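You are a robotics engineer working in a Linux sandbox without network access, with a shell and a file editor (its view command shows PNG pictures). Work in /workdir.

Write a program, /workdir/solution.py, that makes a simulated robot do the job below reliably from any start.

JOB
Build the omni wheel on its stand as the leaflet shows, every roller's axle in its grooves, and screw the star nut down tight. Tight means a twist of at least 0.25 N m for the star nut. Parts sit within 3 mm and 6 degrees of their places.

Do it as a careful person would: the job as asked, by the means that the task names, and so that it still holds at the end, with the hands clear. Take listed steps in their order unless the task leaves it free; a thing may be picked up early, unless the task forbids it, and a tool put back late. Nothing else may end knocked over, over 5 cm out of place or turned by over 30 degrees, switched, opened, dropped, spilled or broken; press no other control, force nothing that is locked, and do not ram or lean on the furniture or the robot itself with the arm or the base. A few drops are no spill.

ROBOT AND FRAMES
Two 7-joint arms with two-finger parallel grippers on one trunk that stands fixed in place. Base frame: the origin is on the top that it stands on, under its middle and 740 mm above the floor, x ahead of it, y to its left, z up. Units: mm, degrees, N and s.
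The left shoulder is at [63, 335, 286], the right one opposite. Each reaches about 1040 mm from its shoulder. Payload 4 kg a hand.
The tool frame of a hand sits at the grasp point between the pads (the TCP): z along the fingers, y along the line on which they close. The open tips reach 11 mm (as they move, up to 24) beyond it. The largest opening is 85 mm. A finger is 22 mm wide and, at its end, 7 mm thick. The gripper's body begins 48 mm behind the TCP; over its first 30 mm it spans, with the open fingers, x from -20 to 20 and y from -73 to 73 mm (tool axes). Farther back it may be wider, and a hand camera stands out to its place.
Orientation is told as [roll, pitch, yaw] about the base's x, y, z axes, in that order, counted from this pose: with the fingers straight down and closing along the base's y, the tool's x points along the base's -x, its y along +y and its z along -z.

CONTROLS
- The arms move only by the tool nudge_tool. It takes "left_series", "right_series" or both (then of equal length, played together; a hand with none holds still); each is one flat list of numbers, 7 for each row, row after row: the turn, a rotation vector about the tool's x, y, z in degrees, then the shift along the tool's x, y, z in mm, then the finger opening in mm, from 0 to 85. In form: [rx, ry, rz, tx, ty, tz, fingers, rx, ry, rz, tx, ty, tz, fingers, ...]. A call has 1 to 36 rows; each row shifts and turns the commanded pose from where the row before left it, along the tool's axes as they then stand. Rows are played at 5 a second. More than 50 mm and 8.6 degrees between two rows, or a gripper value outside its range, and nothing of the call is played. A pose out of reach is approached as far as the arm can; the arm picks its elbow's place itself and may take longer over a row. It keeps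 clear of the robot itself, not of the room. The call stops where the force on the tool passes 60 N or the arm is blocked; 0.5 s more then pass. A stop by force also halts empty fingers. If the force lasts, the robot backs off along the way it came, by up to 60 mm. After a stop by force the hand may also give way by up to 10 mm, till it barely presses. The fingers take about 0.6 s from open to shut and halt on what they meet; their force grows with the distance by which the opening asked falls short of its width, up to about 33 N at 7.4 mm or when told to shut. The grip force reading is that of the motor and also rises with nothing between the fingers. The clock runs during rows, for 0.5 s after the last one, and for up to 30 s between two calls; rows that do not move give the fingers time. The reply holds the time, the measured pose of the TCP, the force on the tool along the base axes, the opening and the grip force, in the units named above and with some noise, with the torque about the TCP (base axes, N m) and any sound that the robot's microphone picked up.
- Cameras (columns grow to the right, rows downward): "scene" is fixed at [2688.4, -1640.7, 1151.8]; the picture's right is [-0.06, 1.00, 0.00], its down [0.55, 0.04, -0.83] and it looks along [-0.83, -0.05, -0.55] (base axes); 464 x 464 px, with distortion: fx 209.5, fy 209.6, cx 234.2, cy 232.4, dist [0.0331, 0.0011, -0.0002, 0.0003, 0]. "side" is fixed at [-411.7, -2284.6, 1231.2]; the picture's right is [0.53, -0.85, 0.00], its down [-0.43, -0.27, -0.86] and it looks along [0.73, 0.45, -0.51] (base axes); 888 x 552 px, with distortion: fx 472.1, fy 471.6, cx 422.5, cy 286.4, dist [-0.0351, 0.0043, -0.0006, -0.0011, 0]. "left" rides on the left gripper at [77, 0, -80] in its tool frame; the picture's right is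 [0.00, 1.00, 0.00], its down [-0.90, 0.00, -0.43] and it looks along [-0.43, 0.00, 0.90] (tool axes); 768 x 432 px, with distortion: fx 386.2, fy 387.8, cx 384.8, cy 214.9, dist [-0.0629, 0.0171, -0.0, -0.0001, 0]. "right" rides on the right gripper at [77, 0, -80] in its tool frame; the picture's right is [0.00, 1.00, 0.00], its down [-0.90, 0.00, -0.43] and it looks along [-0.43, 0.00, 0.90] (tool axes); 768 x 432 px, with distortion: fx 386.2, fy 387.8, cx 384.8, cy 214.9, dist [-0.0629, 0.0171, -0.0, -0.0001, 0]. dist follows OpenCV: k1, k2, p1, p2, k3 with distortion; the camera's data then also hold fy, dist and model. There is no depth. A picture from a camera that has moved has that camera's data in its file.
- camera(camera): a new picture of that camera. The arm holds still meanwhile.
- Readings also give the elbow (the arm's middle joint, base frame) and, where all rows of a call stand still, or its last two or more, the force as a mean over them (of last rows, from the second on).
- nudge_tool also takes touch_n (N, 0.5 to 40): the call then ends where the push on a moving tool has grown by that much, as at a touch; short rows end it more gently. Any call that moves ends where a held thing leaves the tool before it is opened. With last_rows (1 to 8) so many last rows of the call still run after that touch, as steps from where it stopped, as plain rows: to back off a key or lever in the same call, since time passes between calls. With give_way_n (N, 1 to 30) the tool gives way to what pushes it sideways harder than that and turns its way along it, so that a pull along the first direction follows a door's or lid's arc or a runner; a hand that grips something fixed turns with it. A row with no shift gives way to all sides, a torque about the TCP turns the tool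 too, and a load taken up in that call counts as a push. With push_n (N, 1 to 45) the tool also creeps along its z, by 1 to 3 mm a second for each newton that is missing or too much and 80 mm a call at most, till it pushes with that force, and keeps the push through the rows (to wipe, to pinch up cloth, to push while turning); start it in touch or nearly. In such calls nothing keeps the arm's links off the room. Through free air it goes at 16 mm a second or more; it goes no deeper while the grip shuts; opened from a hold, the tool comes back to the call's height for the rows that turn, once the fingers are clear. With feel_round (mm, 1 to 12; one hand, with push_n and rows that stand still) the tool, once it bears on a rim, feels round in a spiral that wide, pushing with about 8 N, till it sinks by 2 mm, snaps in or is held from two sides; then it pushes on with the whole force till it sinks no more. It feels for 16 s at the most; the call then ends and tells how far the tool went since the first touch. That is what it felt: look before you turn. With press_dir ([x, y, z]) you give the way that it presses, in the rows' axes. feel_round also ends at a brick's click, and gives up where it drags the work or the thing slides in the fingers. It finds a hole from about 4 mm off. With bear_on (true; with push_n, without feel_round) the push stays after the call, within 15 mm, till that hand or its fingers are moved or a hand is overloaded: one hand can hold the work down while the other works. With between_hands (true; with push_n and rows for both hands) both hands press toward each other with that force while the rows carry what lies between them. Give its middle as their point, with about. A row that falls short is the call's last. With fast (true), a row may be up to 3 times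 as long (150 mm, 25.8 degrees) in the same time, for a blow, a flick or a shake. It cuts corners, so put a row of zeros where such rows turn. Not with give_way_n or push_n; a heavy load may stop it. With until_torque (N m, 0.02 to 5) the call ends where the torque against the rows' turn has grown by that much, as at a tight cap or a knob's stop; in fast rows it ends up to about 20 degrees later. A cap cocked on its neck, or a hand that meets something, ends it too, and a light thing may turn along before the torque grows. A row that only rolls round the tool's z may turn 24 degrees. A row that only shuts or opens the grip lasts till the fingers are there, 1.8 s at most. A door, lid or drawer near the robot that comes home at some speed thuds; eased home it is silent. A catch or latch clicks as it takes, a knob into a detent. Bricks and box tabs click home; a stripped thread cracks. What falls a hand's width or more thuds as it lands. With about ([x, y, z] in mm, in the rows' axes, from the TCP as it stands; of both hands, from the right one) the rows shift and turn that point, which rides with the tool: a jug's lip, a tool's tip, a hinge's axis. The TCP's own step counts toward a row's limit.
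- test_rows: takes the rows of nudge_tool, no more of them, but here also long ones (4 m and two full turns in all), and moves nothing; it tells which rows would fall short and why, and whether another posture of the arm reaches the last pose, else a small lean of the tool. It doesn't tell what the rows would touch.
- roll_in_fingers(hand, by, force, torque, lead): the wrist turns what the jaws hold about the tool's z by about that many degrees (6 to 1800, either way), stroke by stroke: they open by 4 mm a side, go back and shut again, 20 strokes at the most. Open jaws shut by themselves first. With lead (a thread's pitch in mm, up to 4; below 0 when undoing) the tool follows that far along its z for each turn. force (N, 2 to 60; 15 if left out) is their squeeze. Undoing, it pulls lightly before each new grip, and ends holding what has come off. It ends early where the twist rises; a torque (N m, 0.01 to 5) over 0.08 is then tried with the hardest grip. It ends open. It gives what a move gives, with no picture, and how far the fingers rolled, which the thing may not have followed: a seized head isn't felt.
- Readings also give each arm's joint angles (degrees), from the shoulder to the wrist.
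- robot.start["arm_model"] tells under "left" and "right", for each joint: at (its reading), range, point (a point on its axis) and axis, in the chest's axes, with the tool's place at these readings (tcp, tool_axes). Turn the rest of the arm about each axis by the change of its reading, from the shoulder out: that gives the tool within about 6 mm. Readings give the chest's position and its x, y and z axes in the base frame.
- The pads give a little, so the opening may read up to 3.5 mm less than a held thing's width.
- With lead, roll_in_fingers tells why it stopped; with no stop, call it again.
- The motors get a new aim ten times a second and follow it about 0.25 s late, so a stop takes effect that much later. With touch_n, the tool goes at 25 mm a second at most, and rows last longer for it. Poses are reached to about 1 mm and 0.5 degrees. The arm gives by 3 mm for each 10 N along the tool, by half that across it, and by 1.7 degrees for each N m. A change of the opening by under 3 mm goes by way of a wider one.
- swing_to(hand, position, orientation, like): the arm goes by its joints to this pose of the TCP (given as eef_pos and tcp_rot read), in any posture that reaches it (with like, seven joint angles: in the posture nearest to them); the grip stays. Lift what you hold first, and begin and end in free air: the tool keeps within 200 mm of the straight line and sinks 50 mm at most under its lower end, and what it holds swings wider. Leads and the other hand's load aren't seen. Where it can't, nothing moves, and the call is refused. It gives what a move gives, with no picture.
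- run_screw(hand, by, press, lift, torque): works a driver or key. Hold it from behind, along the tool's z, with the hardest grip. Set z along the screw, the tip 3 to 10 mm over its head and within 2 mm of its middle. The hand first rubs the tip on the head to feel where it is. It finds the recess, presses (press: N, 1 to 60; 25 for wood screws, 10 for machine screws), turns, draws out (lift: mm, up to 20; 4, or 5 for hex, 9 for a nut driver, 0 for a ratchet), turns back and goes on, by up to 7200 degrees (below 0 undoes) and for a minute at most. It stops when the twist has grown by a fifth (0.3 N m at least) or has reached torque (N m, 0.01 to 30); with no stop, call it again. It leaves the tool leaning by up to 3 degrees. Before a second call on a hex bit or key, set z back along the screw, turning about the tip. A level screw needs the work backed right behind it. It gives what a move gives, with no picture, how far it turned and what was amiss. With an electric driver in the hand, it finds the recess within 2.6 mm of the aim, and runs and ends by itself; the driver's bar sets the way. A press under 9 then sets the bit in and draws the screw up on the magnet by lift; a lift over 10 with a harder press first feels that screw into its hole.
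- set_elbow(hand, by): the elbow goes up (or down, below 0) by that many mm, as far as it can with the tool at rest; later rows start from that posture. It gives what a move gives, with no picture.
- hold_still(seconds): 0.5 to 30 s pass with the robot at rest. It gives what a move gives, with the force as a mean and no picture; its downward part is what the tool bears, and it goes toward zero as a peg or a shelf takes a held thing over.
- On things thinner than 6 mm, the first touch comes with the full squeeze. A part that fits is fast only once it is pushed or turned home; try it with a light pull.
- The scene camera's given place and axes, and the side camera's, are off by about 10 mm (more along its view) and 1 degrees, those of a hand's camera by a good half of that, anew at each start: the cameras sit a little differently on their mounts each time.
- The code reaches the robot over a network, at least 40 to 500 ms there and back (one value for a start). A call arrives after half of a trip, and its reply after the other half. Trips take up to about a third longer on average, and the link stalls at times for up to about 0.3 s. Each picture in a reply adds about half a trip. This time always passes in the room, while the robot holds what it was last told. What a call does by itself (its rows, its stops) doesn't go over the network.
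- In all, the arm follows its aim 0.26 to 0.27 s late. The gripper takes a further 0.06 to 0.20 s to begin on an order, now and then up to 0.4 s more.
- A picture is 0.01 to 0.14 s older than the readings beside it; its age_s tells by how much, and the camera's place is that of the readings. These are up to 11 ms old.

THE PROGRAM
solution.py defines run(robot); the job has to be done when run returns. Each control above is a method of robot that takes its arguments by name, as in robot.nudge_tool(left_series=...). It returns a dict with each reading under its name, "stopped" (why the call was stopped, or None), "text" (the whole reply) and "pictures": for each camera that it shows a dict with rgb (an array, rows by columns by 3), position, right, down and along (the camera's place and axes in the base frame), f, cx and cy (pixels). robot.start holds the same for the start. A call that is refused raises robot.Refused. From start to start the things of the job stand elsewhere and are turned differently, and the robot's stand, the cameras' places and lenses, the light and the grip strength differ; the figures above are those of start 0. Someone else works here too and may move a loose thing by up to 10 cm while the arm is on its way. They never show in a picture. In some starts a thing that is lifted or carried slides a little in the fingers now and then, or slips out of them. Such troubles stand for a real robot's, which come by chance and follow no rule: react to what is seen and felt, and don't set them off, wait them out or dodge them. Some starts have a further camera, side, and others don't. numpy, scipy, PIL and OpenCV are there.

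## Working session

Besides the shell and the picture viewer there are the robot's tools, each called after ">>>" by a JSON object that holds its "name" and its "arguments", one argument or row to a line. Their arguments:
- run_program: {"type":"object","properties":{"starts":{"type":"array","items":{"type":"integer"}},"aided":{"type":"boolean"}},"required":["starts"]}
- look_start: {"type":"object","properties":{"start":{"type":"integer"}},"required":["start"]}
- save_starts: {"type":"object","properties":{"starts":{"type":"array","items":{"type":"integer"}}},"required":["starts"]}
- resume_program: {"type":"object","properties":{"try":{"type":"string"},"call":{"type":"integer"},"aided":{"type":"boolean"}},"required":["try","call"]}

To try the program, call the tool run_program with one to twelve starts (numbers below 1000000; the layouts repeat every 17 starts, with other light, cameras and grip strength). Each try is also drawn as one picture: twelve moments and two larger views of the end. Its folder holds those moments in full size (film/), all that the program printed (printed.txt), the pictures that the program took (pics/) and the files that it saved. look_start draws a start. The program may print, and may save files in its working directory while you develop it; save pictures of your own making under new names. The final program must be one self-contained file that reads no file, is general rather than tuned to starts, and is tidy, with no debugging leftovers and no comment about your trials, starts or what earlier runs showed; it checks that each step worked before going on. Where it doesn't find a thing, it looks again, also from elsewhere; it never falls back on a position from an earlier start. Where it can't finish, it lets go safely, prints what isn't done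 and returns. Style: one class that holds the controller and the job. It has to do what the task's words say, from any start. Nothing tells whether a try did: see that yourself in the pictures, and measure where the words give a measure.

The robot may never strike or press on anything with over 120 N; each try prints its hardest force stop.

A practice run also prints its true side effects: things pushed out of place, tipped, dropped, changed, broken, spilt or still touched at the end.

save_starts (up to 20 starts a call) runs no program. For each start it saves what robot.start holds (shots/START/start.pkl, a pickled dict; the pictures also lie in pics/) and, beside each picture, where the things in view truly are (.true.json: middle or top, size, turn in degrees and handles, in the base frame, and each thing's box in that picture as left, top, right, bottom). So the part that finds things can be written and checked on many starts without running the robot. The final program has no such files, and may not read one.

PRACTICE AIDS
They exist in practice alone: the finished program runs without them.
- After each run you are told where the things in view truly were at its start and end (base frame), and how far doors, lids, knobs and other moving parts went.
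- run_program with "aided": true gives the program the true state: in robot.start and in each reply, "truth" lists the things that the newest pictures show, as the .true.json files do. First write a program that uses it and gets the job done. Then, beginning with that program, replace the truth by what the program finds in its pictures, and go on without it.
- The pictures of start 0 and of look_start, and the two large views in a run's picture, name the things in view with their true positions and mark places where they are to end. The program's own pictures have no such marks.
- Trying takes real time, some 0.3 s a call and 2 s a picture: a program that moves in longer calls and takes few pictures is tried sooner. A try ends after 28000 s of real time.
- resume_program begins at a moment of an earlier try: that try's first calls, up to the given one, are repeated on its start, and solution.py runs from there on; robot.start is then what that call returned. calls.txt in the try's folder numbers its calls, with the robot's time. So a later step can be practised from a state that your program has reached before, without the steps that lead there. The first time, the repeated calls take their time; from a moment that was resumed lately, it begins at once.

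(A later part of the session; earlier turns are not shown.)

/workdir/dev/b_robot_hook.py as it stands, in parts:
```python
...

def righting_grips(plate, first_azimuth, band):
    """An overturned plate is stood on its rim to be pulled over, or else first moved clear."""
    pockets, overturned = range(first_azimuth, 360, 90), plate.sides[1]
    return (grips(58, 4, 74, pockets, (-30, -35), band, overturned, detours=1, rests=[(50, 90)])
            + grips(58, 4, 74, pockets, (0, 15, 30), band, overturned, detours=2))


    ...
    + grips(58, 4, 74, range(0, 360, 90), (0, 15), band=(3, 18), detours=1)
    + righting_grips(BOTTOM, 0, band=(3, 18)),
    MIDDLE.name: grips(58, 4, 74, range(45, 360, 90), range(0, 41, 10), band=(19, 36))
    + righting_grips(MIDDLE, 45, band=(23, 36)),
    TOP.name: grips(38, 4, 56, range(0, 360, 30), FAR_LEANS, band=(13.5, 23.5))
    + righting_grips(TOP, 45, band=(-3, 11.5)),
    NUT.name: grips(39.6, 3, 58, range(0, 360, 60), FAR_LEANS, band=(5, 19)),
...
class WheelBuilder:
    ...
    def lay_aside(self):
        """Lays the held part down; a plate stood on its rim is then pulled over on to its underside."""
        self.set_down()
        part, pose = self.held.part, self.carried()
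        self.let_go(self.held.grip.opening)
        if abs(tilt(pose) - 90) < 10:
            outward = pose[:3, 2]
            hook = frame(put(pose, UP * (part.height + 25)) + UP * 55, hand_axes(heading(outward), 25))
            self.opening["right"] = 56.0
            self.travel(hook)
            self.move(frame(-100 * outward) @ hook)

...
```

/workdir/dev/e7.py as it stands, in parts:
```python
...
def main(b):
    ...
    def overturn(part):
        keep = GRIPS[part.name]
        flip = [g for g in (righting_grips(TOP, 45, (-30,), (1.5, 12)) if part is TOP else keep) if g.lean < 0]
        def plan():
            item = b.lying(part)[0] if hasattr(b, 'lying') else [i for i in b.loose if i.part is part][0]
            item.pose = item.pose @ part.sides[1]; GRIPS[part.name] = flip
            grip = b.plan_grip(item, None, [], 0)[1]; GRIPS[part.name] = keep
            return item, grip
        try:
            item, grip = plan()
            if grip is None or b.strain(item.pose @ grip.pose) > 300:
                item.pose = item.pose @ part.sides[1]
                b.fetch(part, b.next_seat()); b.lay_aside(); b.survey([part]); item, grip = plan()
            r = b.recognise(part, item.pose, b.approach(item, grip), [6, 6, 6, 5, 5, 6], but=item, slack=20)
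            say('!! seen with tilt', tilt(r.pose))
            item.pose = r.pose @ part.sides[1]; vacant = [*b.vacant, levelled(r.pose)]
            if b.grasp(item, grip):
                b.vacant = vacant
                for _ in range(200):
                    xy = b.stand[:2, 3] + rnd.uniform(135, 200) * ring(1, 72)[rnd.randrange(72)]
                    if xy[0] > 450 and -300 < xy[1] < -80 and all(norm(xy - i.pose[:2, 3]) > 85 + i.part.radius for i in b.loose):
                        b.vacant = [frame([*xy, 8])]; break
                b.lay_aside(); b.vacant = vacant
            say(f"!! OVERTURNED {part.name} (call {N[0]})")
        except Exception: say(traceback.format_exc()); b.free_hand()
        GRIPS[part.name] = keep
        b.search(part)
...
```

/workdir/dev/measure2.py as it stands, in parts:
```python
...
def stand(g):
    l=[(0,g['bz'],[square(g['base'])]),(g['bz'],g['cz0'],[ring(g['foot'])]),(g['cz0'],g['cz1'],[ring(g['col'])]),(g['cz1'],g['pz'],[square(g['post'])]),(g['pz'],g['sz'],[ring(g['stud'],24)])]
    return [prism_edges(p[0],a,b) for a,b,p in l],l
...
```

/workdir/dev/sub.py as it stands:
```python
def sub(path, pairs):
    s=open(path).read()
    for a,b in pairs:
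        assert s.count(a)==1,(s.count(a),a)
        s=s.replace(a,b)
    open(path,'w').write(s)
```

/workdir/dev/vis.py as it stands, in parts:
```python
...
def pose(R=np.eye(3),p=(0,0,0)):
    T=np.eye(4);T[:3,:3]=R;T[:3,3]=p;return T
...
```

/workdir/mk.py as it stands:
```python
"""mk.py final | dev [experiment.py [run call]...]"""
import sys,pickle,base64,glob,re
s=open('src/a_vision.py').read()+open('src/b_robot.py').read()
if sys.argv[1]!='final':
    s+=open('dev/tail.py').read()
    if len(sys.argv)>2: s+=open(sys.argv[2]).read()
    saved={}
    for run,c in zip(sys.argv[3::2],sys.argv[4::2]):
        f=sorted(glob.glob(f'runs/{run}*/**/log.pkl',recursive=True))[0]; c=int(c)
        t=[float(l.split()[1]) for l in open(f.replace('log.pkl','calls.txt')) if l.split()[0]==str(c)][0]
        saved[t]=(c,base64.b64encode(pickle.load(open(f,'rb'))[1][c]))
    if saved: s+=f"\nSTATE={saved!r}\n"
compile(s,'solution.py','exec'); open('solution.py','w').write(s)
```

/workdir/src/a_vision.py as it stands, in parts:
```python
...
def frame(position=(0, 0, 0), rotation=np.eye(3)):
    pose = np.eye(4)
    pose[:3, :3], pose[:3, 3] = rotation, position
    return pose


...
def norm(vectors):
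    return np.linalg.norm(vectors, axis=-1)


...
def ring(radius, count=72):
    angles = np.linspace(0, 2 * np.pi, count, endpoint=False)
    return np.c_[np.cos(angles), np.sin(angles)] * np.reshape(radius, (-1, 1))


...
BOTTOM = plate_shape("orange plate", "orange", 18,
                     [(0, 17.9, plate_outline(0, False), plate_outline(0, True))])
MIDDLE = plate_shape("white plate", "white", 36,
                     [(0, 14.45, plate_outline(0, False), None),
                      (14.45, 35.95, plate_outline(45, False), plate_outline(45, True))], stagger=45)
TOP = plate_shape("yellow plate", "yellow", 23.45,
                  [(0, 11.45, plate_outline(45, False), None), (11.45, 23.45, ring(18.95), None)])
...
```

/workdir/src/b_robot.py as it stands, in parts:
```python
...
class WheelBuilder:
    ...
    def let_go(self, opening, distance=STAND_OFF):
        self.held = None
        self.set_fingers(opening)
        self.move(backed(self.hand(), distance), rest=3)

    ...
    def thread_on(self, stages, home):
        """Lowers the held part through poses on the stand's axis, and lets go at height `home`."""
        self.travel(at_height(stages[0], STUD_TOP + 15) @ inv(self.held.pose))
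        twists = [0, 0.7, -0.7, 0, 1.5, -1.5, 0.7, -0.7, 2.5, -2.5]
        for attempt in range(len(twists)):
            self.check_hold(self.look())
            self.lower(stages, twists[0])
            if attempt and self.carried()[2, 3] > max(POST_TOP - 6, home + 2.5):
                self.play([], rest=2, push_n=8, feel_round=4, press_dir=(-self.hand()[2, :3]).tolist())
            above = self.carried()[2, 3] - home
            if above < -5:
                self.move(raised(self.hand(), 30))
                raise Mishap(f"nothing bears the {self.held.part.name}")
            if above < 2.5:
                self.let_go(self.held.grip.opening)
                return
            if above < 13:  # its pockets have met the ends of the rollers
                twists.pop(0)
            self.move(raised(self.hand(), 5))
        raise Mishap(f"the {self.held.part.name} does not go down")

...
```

>>> {"name": "run_program", "arguments": {
  "starts": [1,6],
  "aided": true
}}

```text
start 1: the program ran to its end; ended at 591 s after 230 calls; force stops 0; side effects: omni outer on the floor; picture: runs/027_start1/film.png
truly, at the start (base frame, mm): wheel stand middle [513.0, -94.0, 69.0], turned -164.0 degrees; rubber roller middle [210.0, -123.0, 29.0], turned -4.0 degrees; rubber roller middle [206.0, -183.0, 29.0], turned -4.0 degrees; rubber roller middle [202.0, -243.0, 29.0], turned -4.0 degrees; rubber roller middle [199.0, -303.0, 29.0], turned -4.0 degrees; rubber roller middle [312.0, -129.0, 29.0], turned -4.0 degrees; rubber roller middle [308.0, -189.0, 29.0], turned -4.0 degrees; rubber roller middle [304.0, -249.0, 29.0], turned -4.0 degrees; rubber roller middle [301.0, -309.0, 29.0], turned -4.0 degrees; wheel plate middle [492.0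, -312.0, 9.0], turned 25.0 degrees; wheel plate middle [679.0, -307.0, 28.0], turned -39.0 degrees; wheel plate middle [891.0, -242.0, 22.0], turned -115.0 degrees; star nut middle [702.0, -29.0, 14.0], turned -91.0 degrees; omni wheel leaflet middle [436.0, 124.0, 133.0], turned 5.0 degrees; omni wheel parts board middle [770.0, -188.0, 5.0], turned 0.0 degrees
truly, at the end (base frame, mm): wheel stand middle [513.0, -94.0, 69.0], turned -164.0 degrees; rubber roller middle [210.0, -123.0, 29.0], turned -4.0 degrees; rubber roller middle [206.0, -183.0, 29.0], turned -4.0 degrees; rubber roller middle [202.0, -243.0, 29.0], turned -4.0 degrees; rubber roller middle [199.0, -303.0, 29.0], turned -4.0 degrees; rubber roller middle [312.0, -129.0, 29.0], turned -4.0 degrees; rubber roller middle [308.0, -189.0, 29.0], turned -4.0 degrees; rubber roller middle [304.0, -249.0, 29.0], turned -4.0 degrees; rubber roller middle [301.0, -309.0, 29.0], turned -4.0 degrees; wheel plate middle [513.0, -93.0, 51.0], turned 16.0 degrees; wheel plate middle [513.0, -93.0, 78.0], turned 16.0 degrees; wheel plate middle [214.0, -828.0, -728.0], turned -131.0 degrees; star nut middle [702.0, -29.0, 14.0], turned -91.0 degrees; omni wheel leaflet middle [436.0, 124.0, 133.0], turned 5.0 degrees; omni wheel parts board middle [255.0, -215.0, 16.0], turned -4.0 degrees
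Stopped because no yellow plate was found within reach. Not done: the yellow plate, putting the star nut on, tightening the star nut.
calls 228 real 935 cpu 126

start 6: the program ran to its end; ended at 887 s after 293 calls; force stops 0; side effects: none; picture: runs/027_start6/film.png
truly, at the start (base frame, mm): wheel stand middle [498.0, -121.0, 69.0], turned 164.0 degrees; rubber roller middle [185.0, -101.0, 29.0], turned 7.0 degrees; rubber roller middle [192.0, -161.0, 29.0], turned 7.0 degrees; rubber roller middle [199.0, -220.0, 29.0], turned 7.0 degrees; rubber roller middle [206.0, -280.0, 29.0], turned 7.0 degrees; rubber roller middle [286.0, -89.0, 29.0], turned 7.0 degrees; rubber roller middle [293.0, -149.0, 29.0], turned 7.0 degrees; rubber roller middle [300.0, -208.0, 29.0], turned 7.0 degrees; rubber roller middle [307.0, -268.0, 29.0], turned 7.0 degrees; wheel plate middle [749.0, -325.0, 19.0], turned -114.0 degrees; wheel plate middle [719.0, -117.0, 28.0], turned -10.0 degrees; wheel plate middle [882.0, -62.0, 22.0], turned 78.0 degrees; star nut middle [539.0, -251.0, 10.0], turned 176.0 degrees; omni wheel leaflet middle [530.0, 153.0, 133.0], turned 18.0 degrees; omni wheel parts board middle [246.0, -184.0, 16.0], turned 7.0 degrees
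truly, at the end (base frame, mm): wheel stand middle [498.0, -121.0, 69.0], turned 164.0 degrees; rubber roller middle [185.0, -101.0, 29.0], turned 7.0 degrees; rubber roller middle [192.0, -161.0, 29.0], turned 7.0 degrees; rubber roller middle [199.0, -220.0, 29.0], turned 7.0 degrees; rubber roller middle [206.0, -280.0, 29.0], turned 7.0 degrees; rubber roller middle [286.0, -89.0, 29.0], turned 7.0 degrees; rubber roller middle [293.0, -149.0, 29.0], turned 7.0 degrees; rubber roller middle [300.0, -208.0, 29.0], turned 7.0 degrees; rubber roller middle [307.0, -268.0, 29.0], turned 7.0 degrees; wheel plate middle [499.0, -121.0, 51.0], turned 163.0 degrees; wheel plate middle [498.0, -121.0, 78.0], turned 163.0 degrees; wheel plate middle [684.0, -219.0, 71.0], turned -100.0 degrees; star nut middle [539.0, -251.0, 10.0], turned 176.0 degrees; omni wheel leaflet middle [530.0, 154.0, 133.0], turned 18.0 degrees; omni wheel parts board middle [246.0, -184.0, 16.0], turned 7.0 degrees
Stopped because no yellow plate was found within reach. Not done: the yellow plate, putting the star nut on, tightening the star nut.
calls 290 real 1678 cpu 569
```

```bash
cd /workdir; for s in 1 6; do echo == $s; grep -E "^!!|^TRUTH|False|Error" runs/027_start$s/log.txt | cut -c1-110; done; python3 sm.py 027 | grep -v '^!!' | cut -c1-200
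```

```text
== 1
!! seen with tilt 0.06248399033004161
grasp -> False
!! OVERTURNED orange plate (call 42)
!! seen with tilt 0.06918038536275649
!! laid aside 128
TRUTH [([513.0, -94.0, 52.0], 3), ([569.0, -176.0, 42.0], 27), ([891.0, -242.0, 22.0], 0)]
!! OVERTURNED white plate (call 129)
!! seen with tilt 0.05312451210053049
!! Refused swing_to it found no way there; nothing moved {'hand': 'right', 'position': [580.9700515153137, -28
!! Refused swing_to it found no way there; nothing moved {'hand': 'right', 'position': [713.7850257576569, -27
!! laid aside 187
TRUTH [([513.0, -93.0, 51.0], 0), ([513.0, -93.0, 78.0], 0), ([582.0, -410.0, 68.0], 80)]
!! OVERTURNED yellow plate (call 188)
!! Unfinished no yellow plate was found within reach (call 228)
== 6
!! seen with tilt 0.09532867570664008
!! laid aside 54
TRUTH [([630.0, -262.0, 18.0], 9), ([719.0, -117.0, 28.0], 0), ([882.0, -62.0, 22.0], 0)]
!! OVERTURNED orange plate (call 55)
!! seen with tilt 0.11034239884350279
!! Refused swing_to it found no way there; nothing moved {'hand': 'right', 'position': [689.5298914605888, -13
!! laid aside 136
TRUTH [([498.0, -121.0, 51.0], 0), ([688.0, -242.0, 73.0], 105), ([882.0, -62.0, 22.0], 0)]
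!! OVERTURNED white plate (call 137)
!! seen with tilt 0.0829744330631681
!! Refused swing_to it found no way there; nothing moved {'hand': 'right', 'position': [633.125006478357, -97.
!! Refused swing_to it found no way there; nothing moved {'hand': 'right', 'position': [735.8125032391786, -92
!! laid aside 193
TRUTH [([499.0, -121.0, 51.0], 0), ([498.0, -121.0, 78.0], 0), ([627.0, -235.0, 75.0], 80)]
!! OVERTURNED yellow plate (call 194)
!! laid aside 223
TRUTH [([499.0, -121.0, 51.0], 0), ([498.0, -121.0, 78.0], 0), ([747.0, -325.0, 22.0], 180)]
!! laid aside 252
TRUTH [([499.0, -121.0, 51.0], 0), ([498.0, -121.0, 78.0], 0), ([694.0, -213.0, 70.0], 90)]
!! Unfinished no yellow plate was found within reach (call 290)
== 027_start1 press 
1  nudge1 [487.1 -458.2 345.8] F[-0.1 -0.3 0.6] [24 27 67 79 -25 90 -140] 
grasp -> False
190 follow_stand  swing0 [479.9 -93.5 325.8] F[0.2 0.0 0.7]  ['heard: thud thud']
== 027_start6 press 
1  nudge1 [478.1 -550.1 249.2] F[-0.2 -0.8 0.2] [-6 27 33 86 -15 72 -138] 
187 set_down  nudge20 [799.8 -91.4 240.2] F[0.1 -0.4 -1.7]  ['right hand out of reach approached as far as the arm can: row 8 (row 8: joint 4 at its end (1 is at the sho
```

```bash
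cd /workdir; cp dev/b_robot_hook.py src/b_robot.py; python3 - <<'EOF'
import sys; sys.path.insert(0,'dev')
from sub import sub
sub('src/b_robot.py',[
('''def righting_grips(plate, first_azimuth, band):
    """An overturned plate is stood on its rim to be pulled over, or else first moved clear."""''',
'''def righting_grips(plate, first_azimuth, leans, band, rest):
    """Grips to set an overturned plate on its rim or, where there is no room for that, to move it clear."""'''),
('(-30, -35), band, overturned, detours=1, rests=[(50, 90)])','leans, band, overturned, detours=1, rests=[rest])'),
('righting_grips(BOTTOM, 0, band=(3, 18))','righting_grips(BOTTOM, 0, (-30, -35), band=(3, 18), rest=(50, 90))'),
('righting_grips(MIDDLE, 45, band=(23, 36))','righting_grips(MIDDLE, 45, (-40, -45), band=(23, 36), rest=(15, 122))'),
('righting_grips(TOP, 45, band=(-3, 11.5))','righting_grips(TOP, 45, (-30, -35), band=(-3, 11.5), rest=(50, 92))'),
('''        """Lays the held part down; a plate stood on its rim is then pulled over on to its underside."""''',
'''        """Lays the held part down for a better grip.

        A plate on its rim has to come down on its underside: the thick one is tipped so far that it
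        follows the fingers as they leave, a thin one is stood upright and pulled over.
        """'''),
('''        self.let_go(self.held.grip.opening)
        if abs(tilt''','''        self.let_go(self.held.grip.opening, 110)
        if abs(tilt'''),
])
sub('dev/e7.py',[('righting_grips(TOP, 45, (-30,), (1.5, 12))','righting_grips(TOP, 45, (-30,), (1.5, 12), (50, 89))'),
('''                for _ in range(200):
                    xy = b.stand[:2, 3] + rnd.uniform(135, 200) * ring(1, 72)[rnd.randrange(72)]
                    if xy[0] > 450 and -300 < xy[1] < -80 and all(norm(xy - i.pose[:2, 3]) > 85 + i.part.radius for i in b.loose):
                        b.vacant = [frame([*xy, 8])]; break
''','')])
EOF
python3 mk.py dev dev/e7.py
```

```text
(no output)
```

>>> {"name": "run_program", "arguments": {
  "starts": [0,2,6,10],
  "aided": true
}}

```text
start 0: the program ran to its end; ended at 880 s after 399 calls; force stops 0; side effects: none; picture: runs/028_start0/film.png
truly, at the start (base frame, mm): wheel stand middle [510.0, -138.0, 69.0], turned 0.0 degrees; rubber roller middle [204.0, -125.0, 29.0], turned -1.0 degrees; rubber roller middle [202.0, -185.0, 29.0], turned -1.0 degrees; rubber roller middle [201.0, -245.0, 29.0], turned -1.0 degrees; rubber roller middle [199.0, -305.0, 29.0], turned -1.0 degrees; rubber roller middle [306.0, -128.0, 29.0], turned -1.0 degrees; rubber roller middle [304.0, -188.0, 29.0], turned -1.0 degrees; rubber roller middle [303.0, -248.0, 29.0], turned -1.0 degrees; rubber roller middle [301.0, -308.0, 29.0], turned -1.0 degrees; wheel plate middle [667.0, -272.0, 19.0], turned -21.0 degrees; wheel plate middle [703.0, -122.0, 28.0], turned -8.0 degrees; wheel plate middle [888.0, -227.0, 22.0], turned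 -23.0 degrees; star nut middle [516.0, -298.0, 10.0], turned 107.0 degrees; omni wheel leaflet middle [452.0, 105.0, 133.0], turned 9.0 degrees; omni wheel parts board middle [776.0, -200.0, 5.0], turned -2.0 degrees
truly, at the end (base frame, mm): wheel stand middle [510.0, -138.0, 69.0], turned 0.0 degrees; rubber roller middle [204.0, -125.0, 29.0], turned -1.0 degrees; rubber roller middle [202.0, -185.0, 29.0], turned -1.0 degrees; rubber roller middle [201.0, -245.0, 29.0], turned -1.0 degrees; rubber roller middle [199.0, -305.0, 29.0], turned -1.0 degrees; rubber roller middle [306.0, -128.0, 29.0], turned -1.0 degrees; rubber roller middle [304.0, -188.0, 29.0], turned -1.0 degrees; rubber roller middle [303.0, -248.0, 29.0], turned -1.0 degrees; rubber roller middle [301.0, -308.0, 29.0], turned -1.0 degrees; wheel plate middle [510.0, -138.0, 51.0], turned 0.0 degrees; wheel plate middle [510.0, -138.0, 78.0], turned 0.0 degrees; wheel plate middle [510.0, -138.0, 108.0], turned -90.0 degrees; star nut middle [516.0, -298.0, 10.0], turned 107.0 degrees; omni wheel leaflet middle [452.0, 105.0, 133.0], turned 9.0 degrees; omni wheel parts board middle [253.0, -216.0, 16.0], turned -1.0 degrees; omni wheel parts board middle [776.0, -200.0, 5.0], turned -2.0 degrees
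truly, parts that move: brown mailer left front ear turns from 90 (shut) to 0 (open) degrees: -0 at the start, -0 to -0 on the way, -0 at the end
calls 397 real 1443 cpu 159

start 2: the program ran to its end; ended at 1958 s after 819 calls; force stops 0; side effects: none; picture: runs/028_start2/film.png
truly, at the start (base frame, mm): wheel stand middle [523.0, -105.0, 69.0], turned 3.0 degrees; rubber roller middle [193.0, -118.0, 29.0], turned 2.0 degrees; rubber roller middle [195.0, -178.0, 29.0], turned 2.0 degrees; rubber roller middle [198.0, -238.0, 29.0], turned 2.0 degrees; rubber roller middle [200.0, -298.0, 29.0], turned 2.0 degrees; rubber roller middle [295.0, -114.0, 29.0], turned 2.0 degrees; rubber roller middle [297.0, -174.0, 29.0], turned 2.0 degrees; rubber roller middle [300.0, -234.0, 29.0], turned 2.0 degrees; rubber roller middle [302.0, -294.0, 29.0], turned 2.0 degrees; wheel plate middle [490.0, -274.0, 9.0], turned -146.0 degrees; wheel plate middle [689.0, -136.0, 28.0], turned -8.0 degrees; wheel plate middle [865.0, -330.0, 22.0], turned -85.0 degrees; star nut middle [643.0, -324.0, 20.0], turned 48.0 degrees; omni wheel leaflet middle [526.0, 132.0, 133.0], turned -14.0 degrees; omni wheel parts board middle [247.0, -205.0, 16.0], turned 2.0 degrees; omni wheel parts board middle [762.0, -213.0, 5.0], turned -2.0 degrees
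truly, at the end (base frame, mm): wheel stand middle [522.0, -103.0, 69.0], turned 3.0 degrees; rubber roller middle [193.0, -118.0, 29.0], turned 2.0 degrees; rubber roller middle [195.0, -178.0, 29.0], turned 2.0 degrees; rubber roller middle [198.0, -238.0, 29.0], turned 2.0 degrees; rubber roller middle [200.0, -298.0, 29.0], turned 2.0 degrees; rubber roller middle [295.0, -114.0, 29.0], turned 2.0 degrees; rubber roller middle [297.0, -174.0, 29.0], turned 2.0 degrees; rubber roller middle [300.0, -234.0, 29.0], turned 2.0 degrees; rubber roller middle [302.0, -294.0, 29.0], turned 2.0 degrees; wheel plate middle [522.0, -102.0, 51.0], turned -177.0 degrees; wheel plate middle [522.0, -102.0, 78.0], turned -177.0 degrees; wheel plate middle [417.0, -276.0, 12.0], turned -33.0 degrees; star nut middle [643.0, -324.0, 20.0], turned 48.0 degrees; omni wheel leaflet middle [526.0, 132.0, 133.0], turned -14.0 degrees; omni wheel parts board middle [247.0, -205.0, 16.0], turned 2.0 degrees
truly, parts that move: brown mailer left inner wall turns from 90 (shut) to 0 (open) degrees: 0 at the start, 0 to 0 on the way, 0 at the end
Stopped because the yellow plate could not be picked up. Not done: the yellow plate, putting the star nut on, tightening the star nut.
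calls 801 real 3084 cpu 308

start 6: the program ran to its end; ended at 690 s after 270 calls; force stops 0; side effects: none; picture: runs/028_start6/film.png
truly, at the start (base frame, mm): wheel stand middle [498.0, -121.0, 69.0], turned 164.0 degrees; rubber roller middle [185.0, -101.0, 29.0], turned 7.0 degrees; rubber roller middle [192.0, -161.0, 29.0], turned 7.0 degrees; rubber roller middle [199.0, -220.0, 29.0], turned 7.0 degrees; rubber roller middle [206.0, -280.0, 29.0], turned 7.0 degrees; rubber roller middle [286.0, -89.0, 29.0], turned 7.0 degrees; rubber roller middle [293.0, -149.0, 29.0], turned 7.0 degrees; rubber roller middle [300.0, -208.0, 29.0], turned 7.0 degrees; rubber roller middle [307.0, -268.0, 29.0], turned 7.0 degrees; wheel plate middle [749.0, -325.0, 19.0], turned -114.0 degrees; wheel plate middle [719.0, -117.0, 28.0], turned -10.0 degrees; wheel plate middle [882.0, -62.0, 22.0], turned 78.0 degrees; star nut middle [539.0, -251.0, 10.0], turned 176.0 degrees; omni wheel leaflet middle [530.0, 153.0, 133.0], turned 18.0 degrees; omni wheel parts board middle [246.0, -184.0, 16.0], turned 7.0 degrees
truly, at the end (base frame, mm): wheel stand middle [498.0, -121.0, 69.0], turned 164.0 degrees; rubber roller middle [185.0, -101.0, 29.0], turned 7.0 degrees; rubber roller middle [192.0, -161.0, 29.0], turned 7.0 degrees; rubber roller middle [199.0, -220.0, 29.0], turned 7.0 degrees; rubber roller middle [206.0, -280.0, 29.0], turned 7.0 degrees; rubber roller middle [286.0, -89.0, 29.0], turned 7.0 degrees; rubber roller middle [293.0, -149.0, 29.0], turned 7.0 degrees; rubber roller middle [300.0, -208.0, 29.0], turned 7.0 degrees; rubber roller middle [307.0, -268.0, 29.0], turned 7.0 degrees; wheel plate middle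 [498.0, -121.0, 51.0], turned -103.0 degrees; wheel plate middle [591.0, 42.0, 61.0], turned 109.0 degrees; wheel plate middle [882.0, -62.0, 22.0], turned 78.0 degrees; star nut middle [539.0, -251.0, 10.0], turned 176.0 degrees; omni wheel leaflet middle [526.0, 168.0, 133.0], turned 20.0 degrees; omni wheel parts board middle [246.0, -184.0, 16.0], turned 7.0 degrees
Stopped because no white plate was found within reach. Not done: the white plate, the upper rollers, the yellow plate, putting the star nut on, tightening the star nut.
calls 265 real 1055 cpu 113

start 10: the program ran to its end; ended at 806 s after 361 calls; force stops 0; side effects: omni outer on the floor; picture: runs/028_start10/film.png
truly, at the start (base frame, mm): wheel stand middle [508.0, -276.0, 69.0], turned 147.0 degrees; rubber roller middle [225.0, -109.0, 29.0], turned -11.0 degrees; rubber roller middle [214.0, -168.0, 29.0], turned -11.0 degrees; rubber roller middle [203.0, -227.0, 29.0], turned -11.0 degrees; rubber roller middle [191.0, -286.0, 29.0], turned -11.0 degrees; rubber roller middle [325.0, -129.0, 29.0], turned -11.0 degrees; rubber roller middle [314.0, -188.0, 29.0], turned -11.0 degrees; rubber roller middle [303.0, -247.0, 29.0], turned -11.0 degrees; rubber roller middle [291.0, -306.0, 29.0], turned -11.0 degrees; wheel plate middle [701.0, -240.0, 19.0], turned 7.0 degrees; wheel plate middle [693.0, -90.0, 28.0], turned -3.0 degrees; wheel plate middle [922.0, -120.0, 21.0], turned 138.0 degrees; star nut middle [834.0, -296.0, 20.0], turned 41.0 degrees; omni wheel leaflet middle [526.0, 148.0, 133.0], turned 3.0 degrees; omni wheel parts board middle [772.0, -161.0, 5.0], turned 3.0 degrees; omni wheel parts board middle [258.0, -207.0, 16.0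], turned -11.0 degrees
truly, at the end (base frame, mm): wheel stand middle [508.0, -276.0, 69.0], turned 147.0 degrees; rubber roller middle [225.0, -109.0, 29.0], turned -11.0 degrees; rubber roller middle [214.0, -168.0, 29.0], turned -11.0 degrees; rubber roller middle [203.0, -227.0, 29.0], turned -11.0 degrees; rubber roller middle [191.0, -286.0, 29.0], turned -11.0 degrees; rubber roller middle [325.0, -129.0, 29.0], turned -11.0 degrees; rubber roller middle [314.0, -188.0, 29.0], turned -11.0 degrees; rubber roller middle [303.0, -247.0, 29.0], turned -11.0 degrees; rubber roller middle [291.0, -306.0, 29.0], turned -11.0 degrees; wheel plate middle [508.0, -276.0, 51.0], turned -123.0 degrees; wheel plate middle [508.0, -276.0, 78.0], turned 57.0 degrees; wheel plate middle [924.0, -577.0, -728.0], turned -123.0 degrees; star nut middle [834.0, -296.0, 20.0], turned 41.0 degrees; omni wheel leaflet middle [526.0, 148.0, 133.0], turned 3.0 degrees; omni wheel parts board middle [258.0, -207.0, 16.0], turned -11.0 degrees
truly, parts that move: brown mailer left inner wall turns from 90 (shut) to 0 (open) degrees: 0 at the start, 0 to 0 on the way, 0 at the end; brown mailer left front ear turns from 90 (shut) to 0 (open) degrees: -0 at the start, -0 to -0 on the way, -0 at the end
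Stopped because no yellow plate was found within reach. Not done: the yellow plate, putting the star nut on, tightening the star nut.
calls 361 real 1302 cpu 155
```

```bash
cd /workdir; for s in 0 2 6 10; do echo == $s; grep -E "^!!|^TRUTH|False|Error" runs/028_start$s/log.txt | grep -v -E "seen with|Refused" | sed 's/\.0//g' | tr '\n' ' ' | sed 's/!! /\n/g' | cut -c1-130; echo; done; python3 sm.py 028 | grep -v '^!!' | cut -c1-160
```

```text
== 0

laid aside 56 TRUTH [([666, -274, 19], 180), ([703, -122, 28], 0), ([888, -227, 22], 0)] 
OVERTURNED orange plate (call 57) 
Mishap the orange plate slipped (call 80) 
see_on_stand -> None (call 91) 
laid aside 123 TRUTH [([670, -273, 19], 0), ([703, -122, 28], 0), ([888, -227, 22], 0)] 
laid aside 203 TRUTH [([510, -138, 51], 0), ([662, -352, 68], 106), ([888, -227, 22], 0)] 
OVERTURNED white plate (call 204) 
laid aside 266 TRUTH [([510, -138, 51], 0), ([510, -138, 78], 0), ([667, -275, 22], 180)] 
OVERTURNED yellow plate (call 267) 
laid aside 301 TRUTH [([510, -138, 51], 0), ([510, -138, 78], 0), ([681, -139, 22], 180)] 
laid aside 330 TRUTH [([510, -138, 51], 0), ([510, -138, 78], 0), ([682, -134, 22], 180)] 
laid aside 360 TRUTH [([510, -138, 51], 0), ([510, -138, 78], 0), ([666, -271, 22], 0)] 

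== 2

laid aside 54 TRUTH [([490, -257, 9], 180), ([689, -136, 28], 0), ([865, -330, 22], 0)] 
OVERTURNED orange plate (call 55) 
laid aside 87 TRUTH [([491, -266, 9], 0), ([689, -136, 28], 0), ([865, -330, 22], 0)] 
laid aside 161 TRUTH [([522, -106, 51], 0), ([674, -204, 69], 103), ([865, -330, 22], 0)] 
OVERTURNED white plate (call 162) 
laid aside 190 TRUTH [([522, -105, 51], 0), ([493, -262, 18], 180), ([865, -330, 22], 0)] 
laid aside 217 TRUTH [([522, -105, 51], 0), ([678, -206, 69], 72), ([865, -330, 22], 0)] 
laid aside 245 TRUTH [([522, -105, 51], 0), ([685, -202, 69], 69), ([865, -330, 22], 0)] 
laid aside 273 TRUTH [([522, -105, 51], 0), ([674, -200, 69], 70), ([865, -330, 22], 0)] 
laid aside 299 TRUTH [([522, -105, 51], 0), ([686, -204, 69], 72), ([865, -330, 22], 0)] 
laid aside 358 TRUTH [([522, -105, 51], 0), ([522, -105, 78], 0), ([491, -302, 12], 180)] 
OVERTURNED yellow plate (call 359) 
laid aside 392 TRUTH [([522, -105, 51], 0), ([522, -105, 78], 0), ([483, -204, 13], 176)] 
laid aside 423 TRUTH [([522, -105, 51], 0), ([522, -105, 78], 0), ([486, -200, 13], 176)] 
laid aside 454 TRUTH [([522, -105, 51], 0), ([522, -105, 78], 0), ([483, -203, 13], 176)] 
laid aside 485 TRUTH [([522, -104, 51], 0), ([522, -105, 78], 0), ([483, -200, 13], 176)] 
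laid aside 517 TRUTH [([522, -104, 51], 0), ([522, -104, 78], 0), ([482, -199, 13], 176)] 
laid aside 548 TRUTH [([522, -104, 51], 0), ([522, -104, 78], 0), ([484, -200, 13], 176)] 
laid aside 580 TRUTH [([522, -104, 51], 0), ([522, -104, 78], 0), ([484, -198, 13], 176)] 
laid aside 611 TRUTH [([522, -103, 51], 0), ([522, -104, 78], 0), ([405, -196, 12], 180)] 
laid aside 643 TRUTH [([522, -103, 51], 0), ([522, -103, 78], 0), ([482, -199, 13], 176)] 
laid aside 676 TRUTH [([522, -103, 51], 0), ([522, -103, 78], 0), ([484, -198, 13], 176)] 
laid aside 708 TRUTH [([522, -103, 51], 0), ([522, -103, 78], 0), ([481, -195, 13], 176)] 
laid aside 739 TRUTH [([522, -103, 51], 0), ([522, -103, 78], 0), ([486, -196, 13], 176)] 
laid aside 772 TRUTH [([522, -102, 51], 0), ([522, -102, 78], 0), ([417, -276, 12], 180)] 
Unfinished the yellow plate could not be picked up (call 801) 

== 6

laid aside 58 TRUTH [([749, -336, 19], 180), ([719, -117, 28], 0), ([882, -62, 22], 0)] 
OVERTURNED orange plate (call 59) 
laid aside 91 TRUTH [([746, -323, 19], 0), ([719, -117, 28], 0), ([882, -62, 22], 0)] 
laid aside 170 TRUTH [([498, -121, 51], 0), ([706, -192, 69], 112), ([882, -62, 22], 0)] 
OVERTURNED white plate (call 171) 
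laid aside 200 TRUTH [([498, -121, 51], 0), ([701, -182, 68], 64), ([882, -62, 22], 0)] 
laid aside 227 TRUTH [([498, -121, 51], 0), ([712, -186, 68], 63), ([882, -62, 22], 0)] 
Unfinished no white plate was found within reach (call 265) 

== 10

laid aside 55 TRUTH [([699, -236, 19], 180), ([693, -90, 28], 0), ([922, -120, 21], 9)] 
OVERTURNED orange plate (call 56) 
Mishap the orange plate slipped (call 78) 
see_on_stand -> None (call 91) 
laid aside 124 TRUTH [([699, -235, 19], 0), ([693, -90, 28], 0), ([922, -120, 21], 9)] 
laid aside 203 TRUTH [([508, -276, 51], 0), ([694, -316, 69], 103), ([922, -120, 21], 9)] 
OVERTURNED white plate (call 204) 
laid aside 259 TRUTH [([508, -276, 51], 0), ([508, -276, 78], 0), ([701, -225, 22], 0)] 
laid aside 289 TRUTH [([508, -276, 51], 0), ([508, -276, 78], 0), ([661, -137, 24], 175)] 
OVERTURNED yellow plate (call 290) 
laid aside 323 TRUTH [([508, -276, 51], 0), ([508, -276, 78], 0), ([924, -577, -728], 180)] 
Unfinished no yellow plate was found within reach (call 361) 

== 028_start0 press 
1  nudge1 [464.4 -567.2 309.1] F[0.0 -0.1 0.0] [-7 24 37 79 -14 81 -136] 
80 grasp orange  nudge6 [676.7 -321.6 132.1] F[-0.2 0.1 0.0]  the held thing left the tool
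257 set_down  nudge19 [786.1 -237.7 245.4] F[-0.1 -0.9 -1.4]  ['right hand out of reach approached as far as the arm can: row 12 (row 12: joint 4 at its end (1 
== 028_start10 press 
78 grasp orange  nudge6 [699.7 -235.0 139.0] F[0.5 0.0 -0.5]  the held thing left the tool
206 follow_stand  swing0 [475.5 -276.8 325.6] F[-0.2 -0.4 0.7]  ['heard: thud']
318 let_go 74 110 nudge3 [718.4 -284.2 70.9] F[-0.4 0.4 0.1]  ['heard: thud']
319 let_go 74 110 nudge6 [682.4 -193.4 121.9] F[0.0 0.4 0.0]  ['heard: thud']
== 028_start2 press 
1  nudge1 [417.6 -493.5 268.9] F[-0.2 -0.3 0.8] [4 15 37 99 -10 69 -144] 
220 survey  swing0 [527.0 -199.9 335.4] F[0.8 -0.1 0.3]  ['heard: thud']
302 survey  swing0 [527.3 -199.9 336.0] F[-0.1 -1.1 -0.9]  ['heard: thud']
== 028_start6 press 
1  nudge1 [478.1 -550.1 249.2] F[-0.2 -0.8 0.2] [-6 27 33 86 -15 72 -138] 
203 survey  swing0 [527.3 -200.3 335.6] F[-1.2 -0.5 0.4]  ['heard: thud']
222 set_down  nudge18 [723.5 -133.1 234.1] F[-0.5 -0.8 -3.4]  ['right hand out of reach approached as far as the arm can: row 6 (row 6: joint 4 at its end (1 is
229 survey  nudge4 [702.1 -209.9 222.1] F[0.6 -0.2 -2.2] [-41 79 -62 65 -24 61 109] 
```

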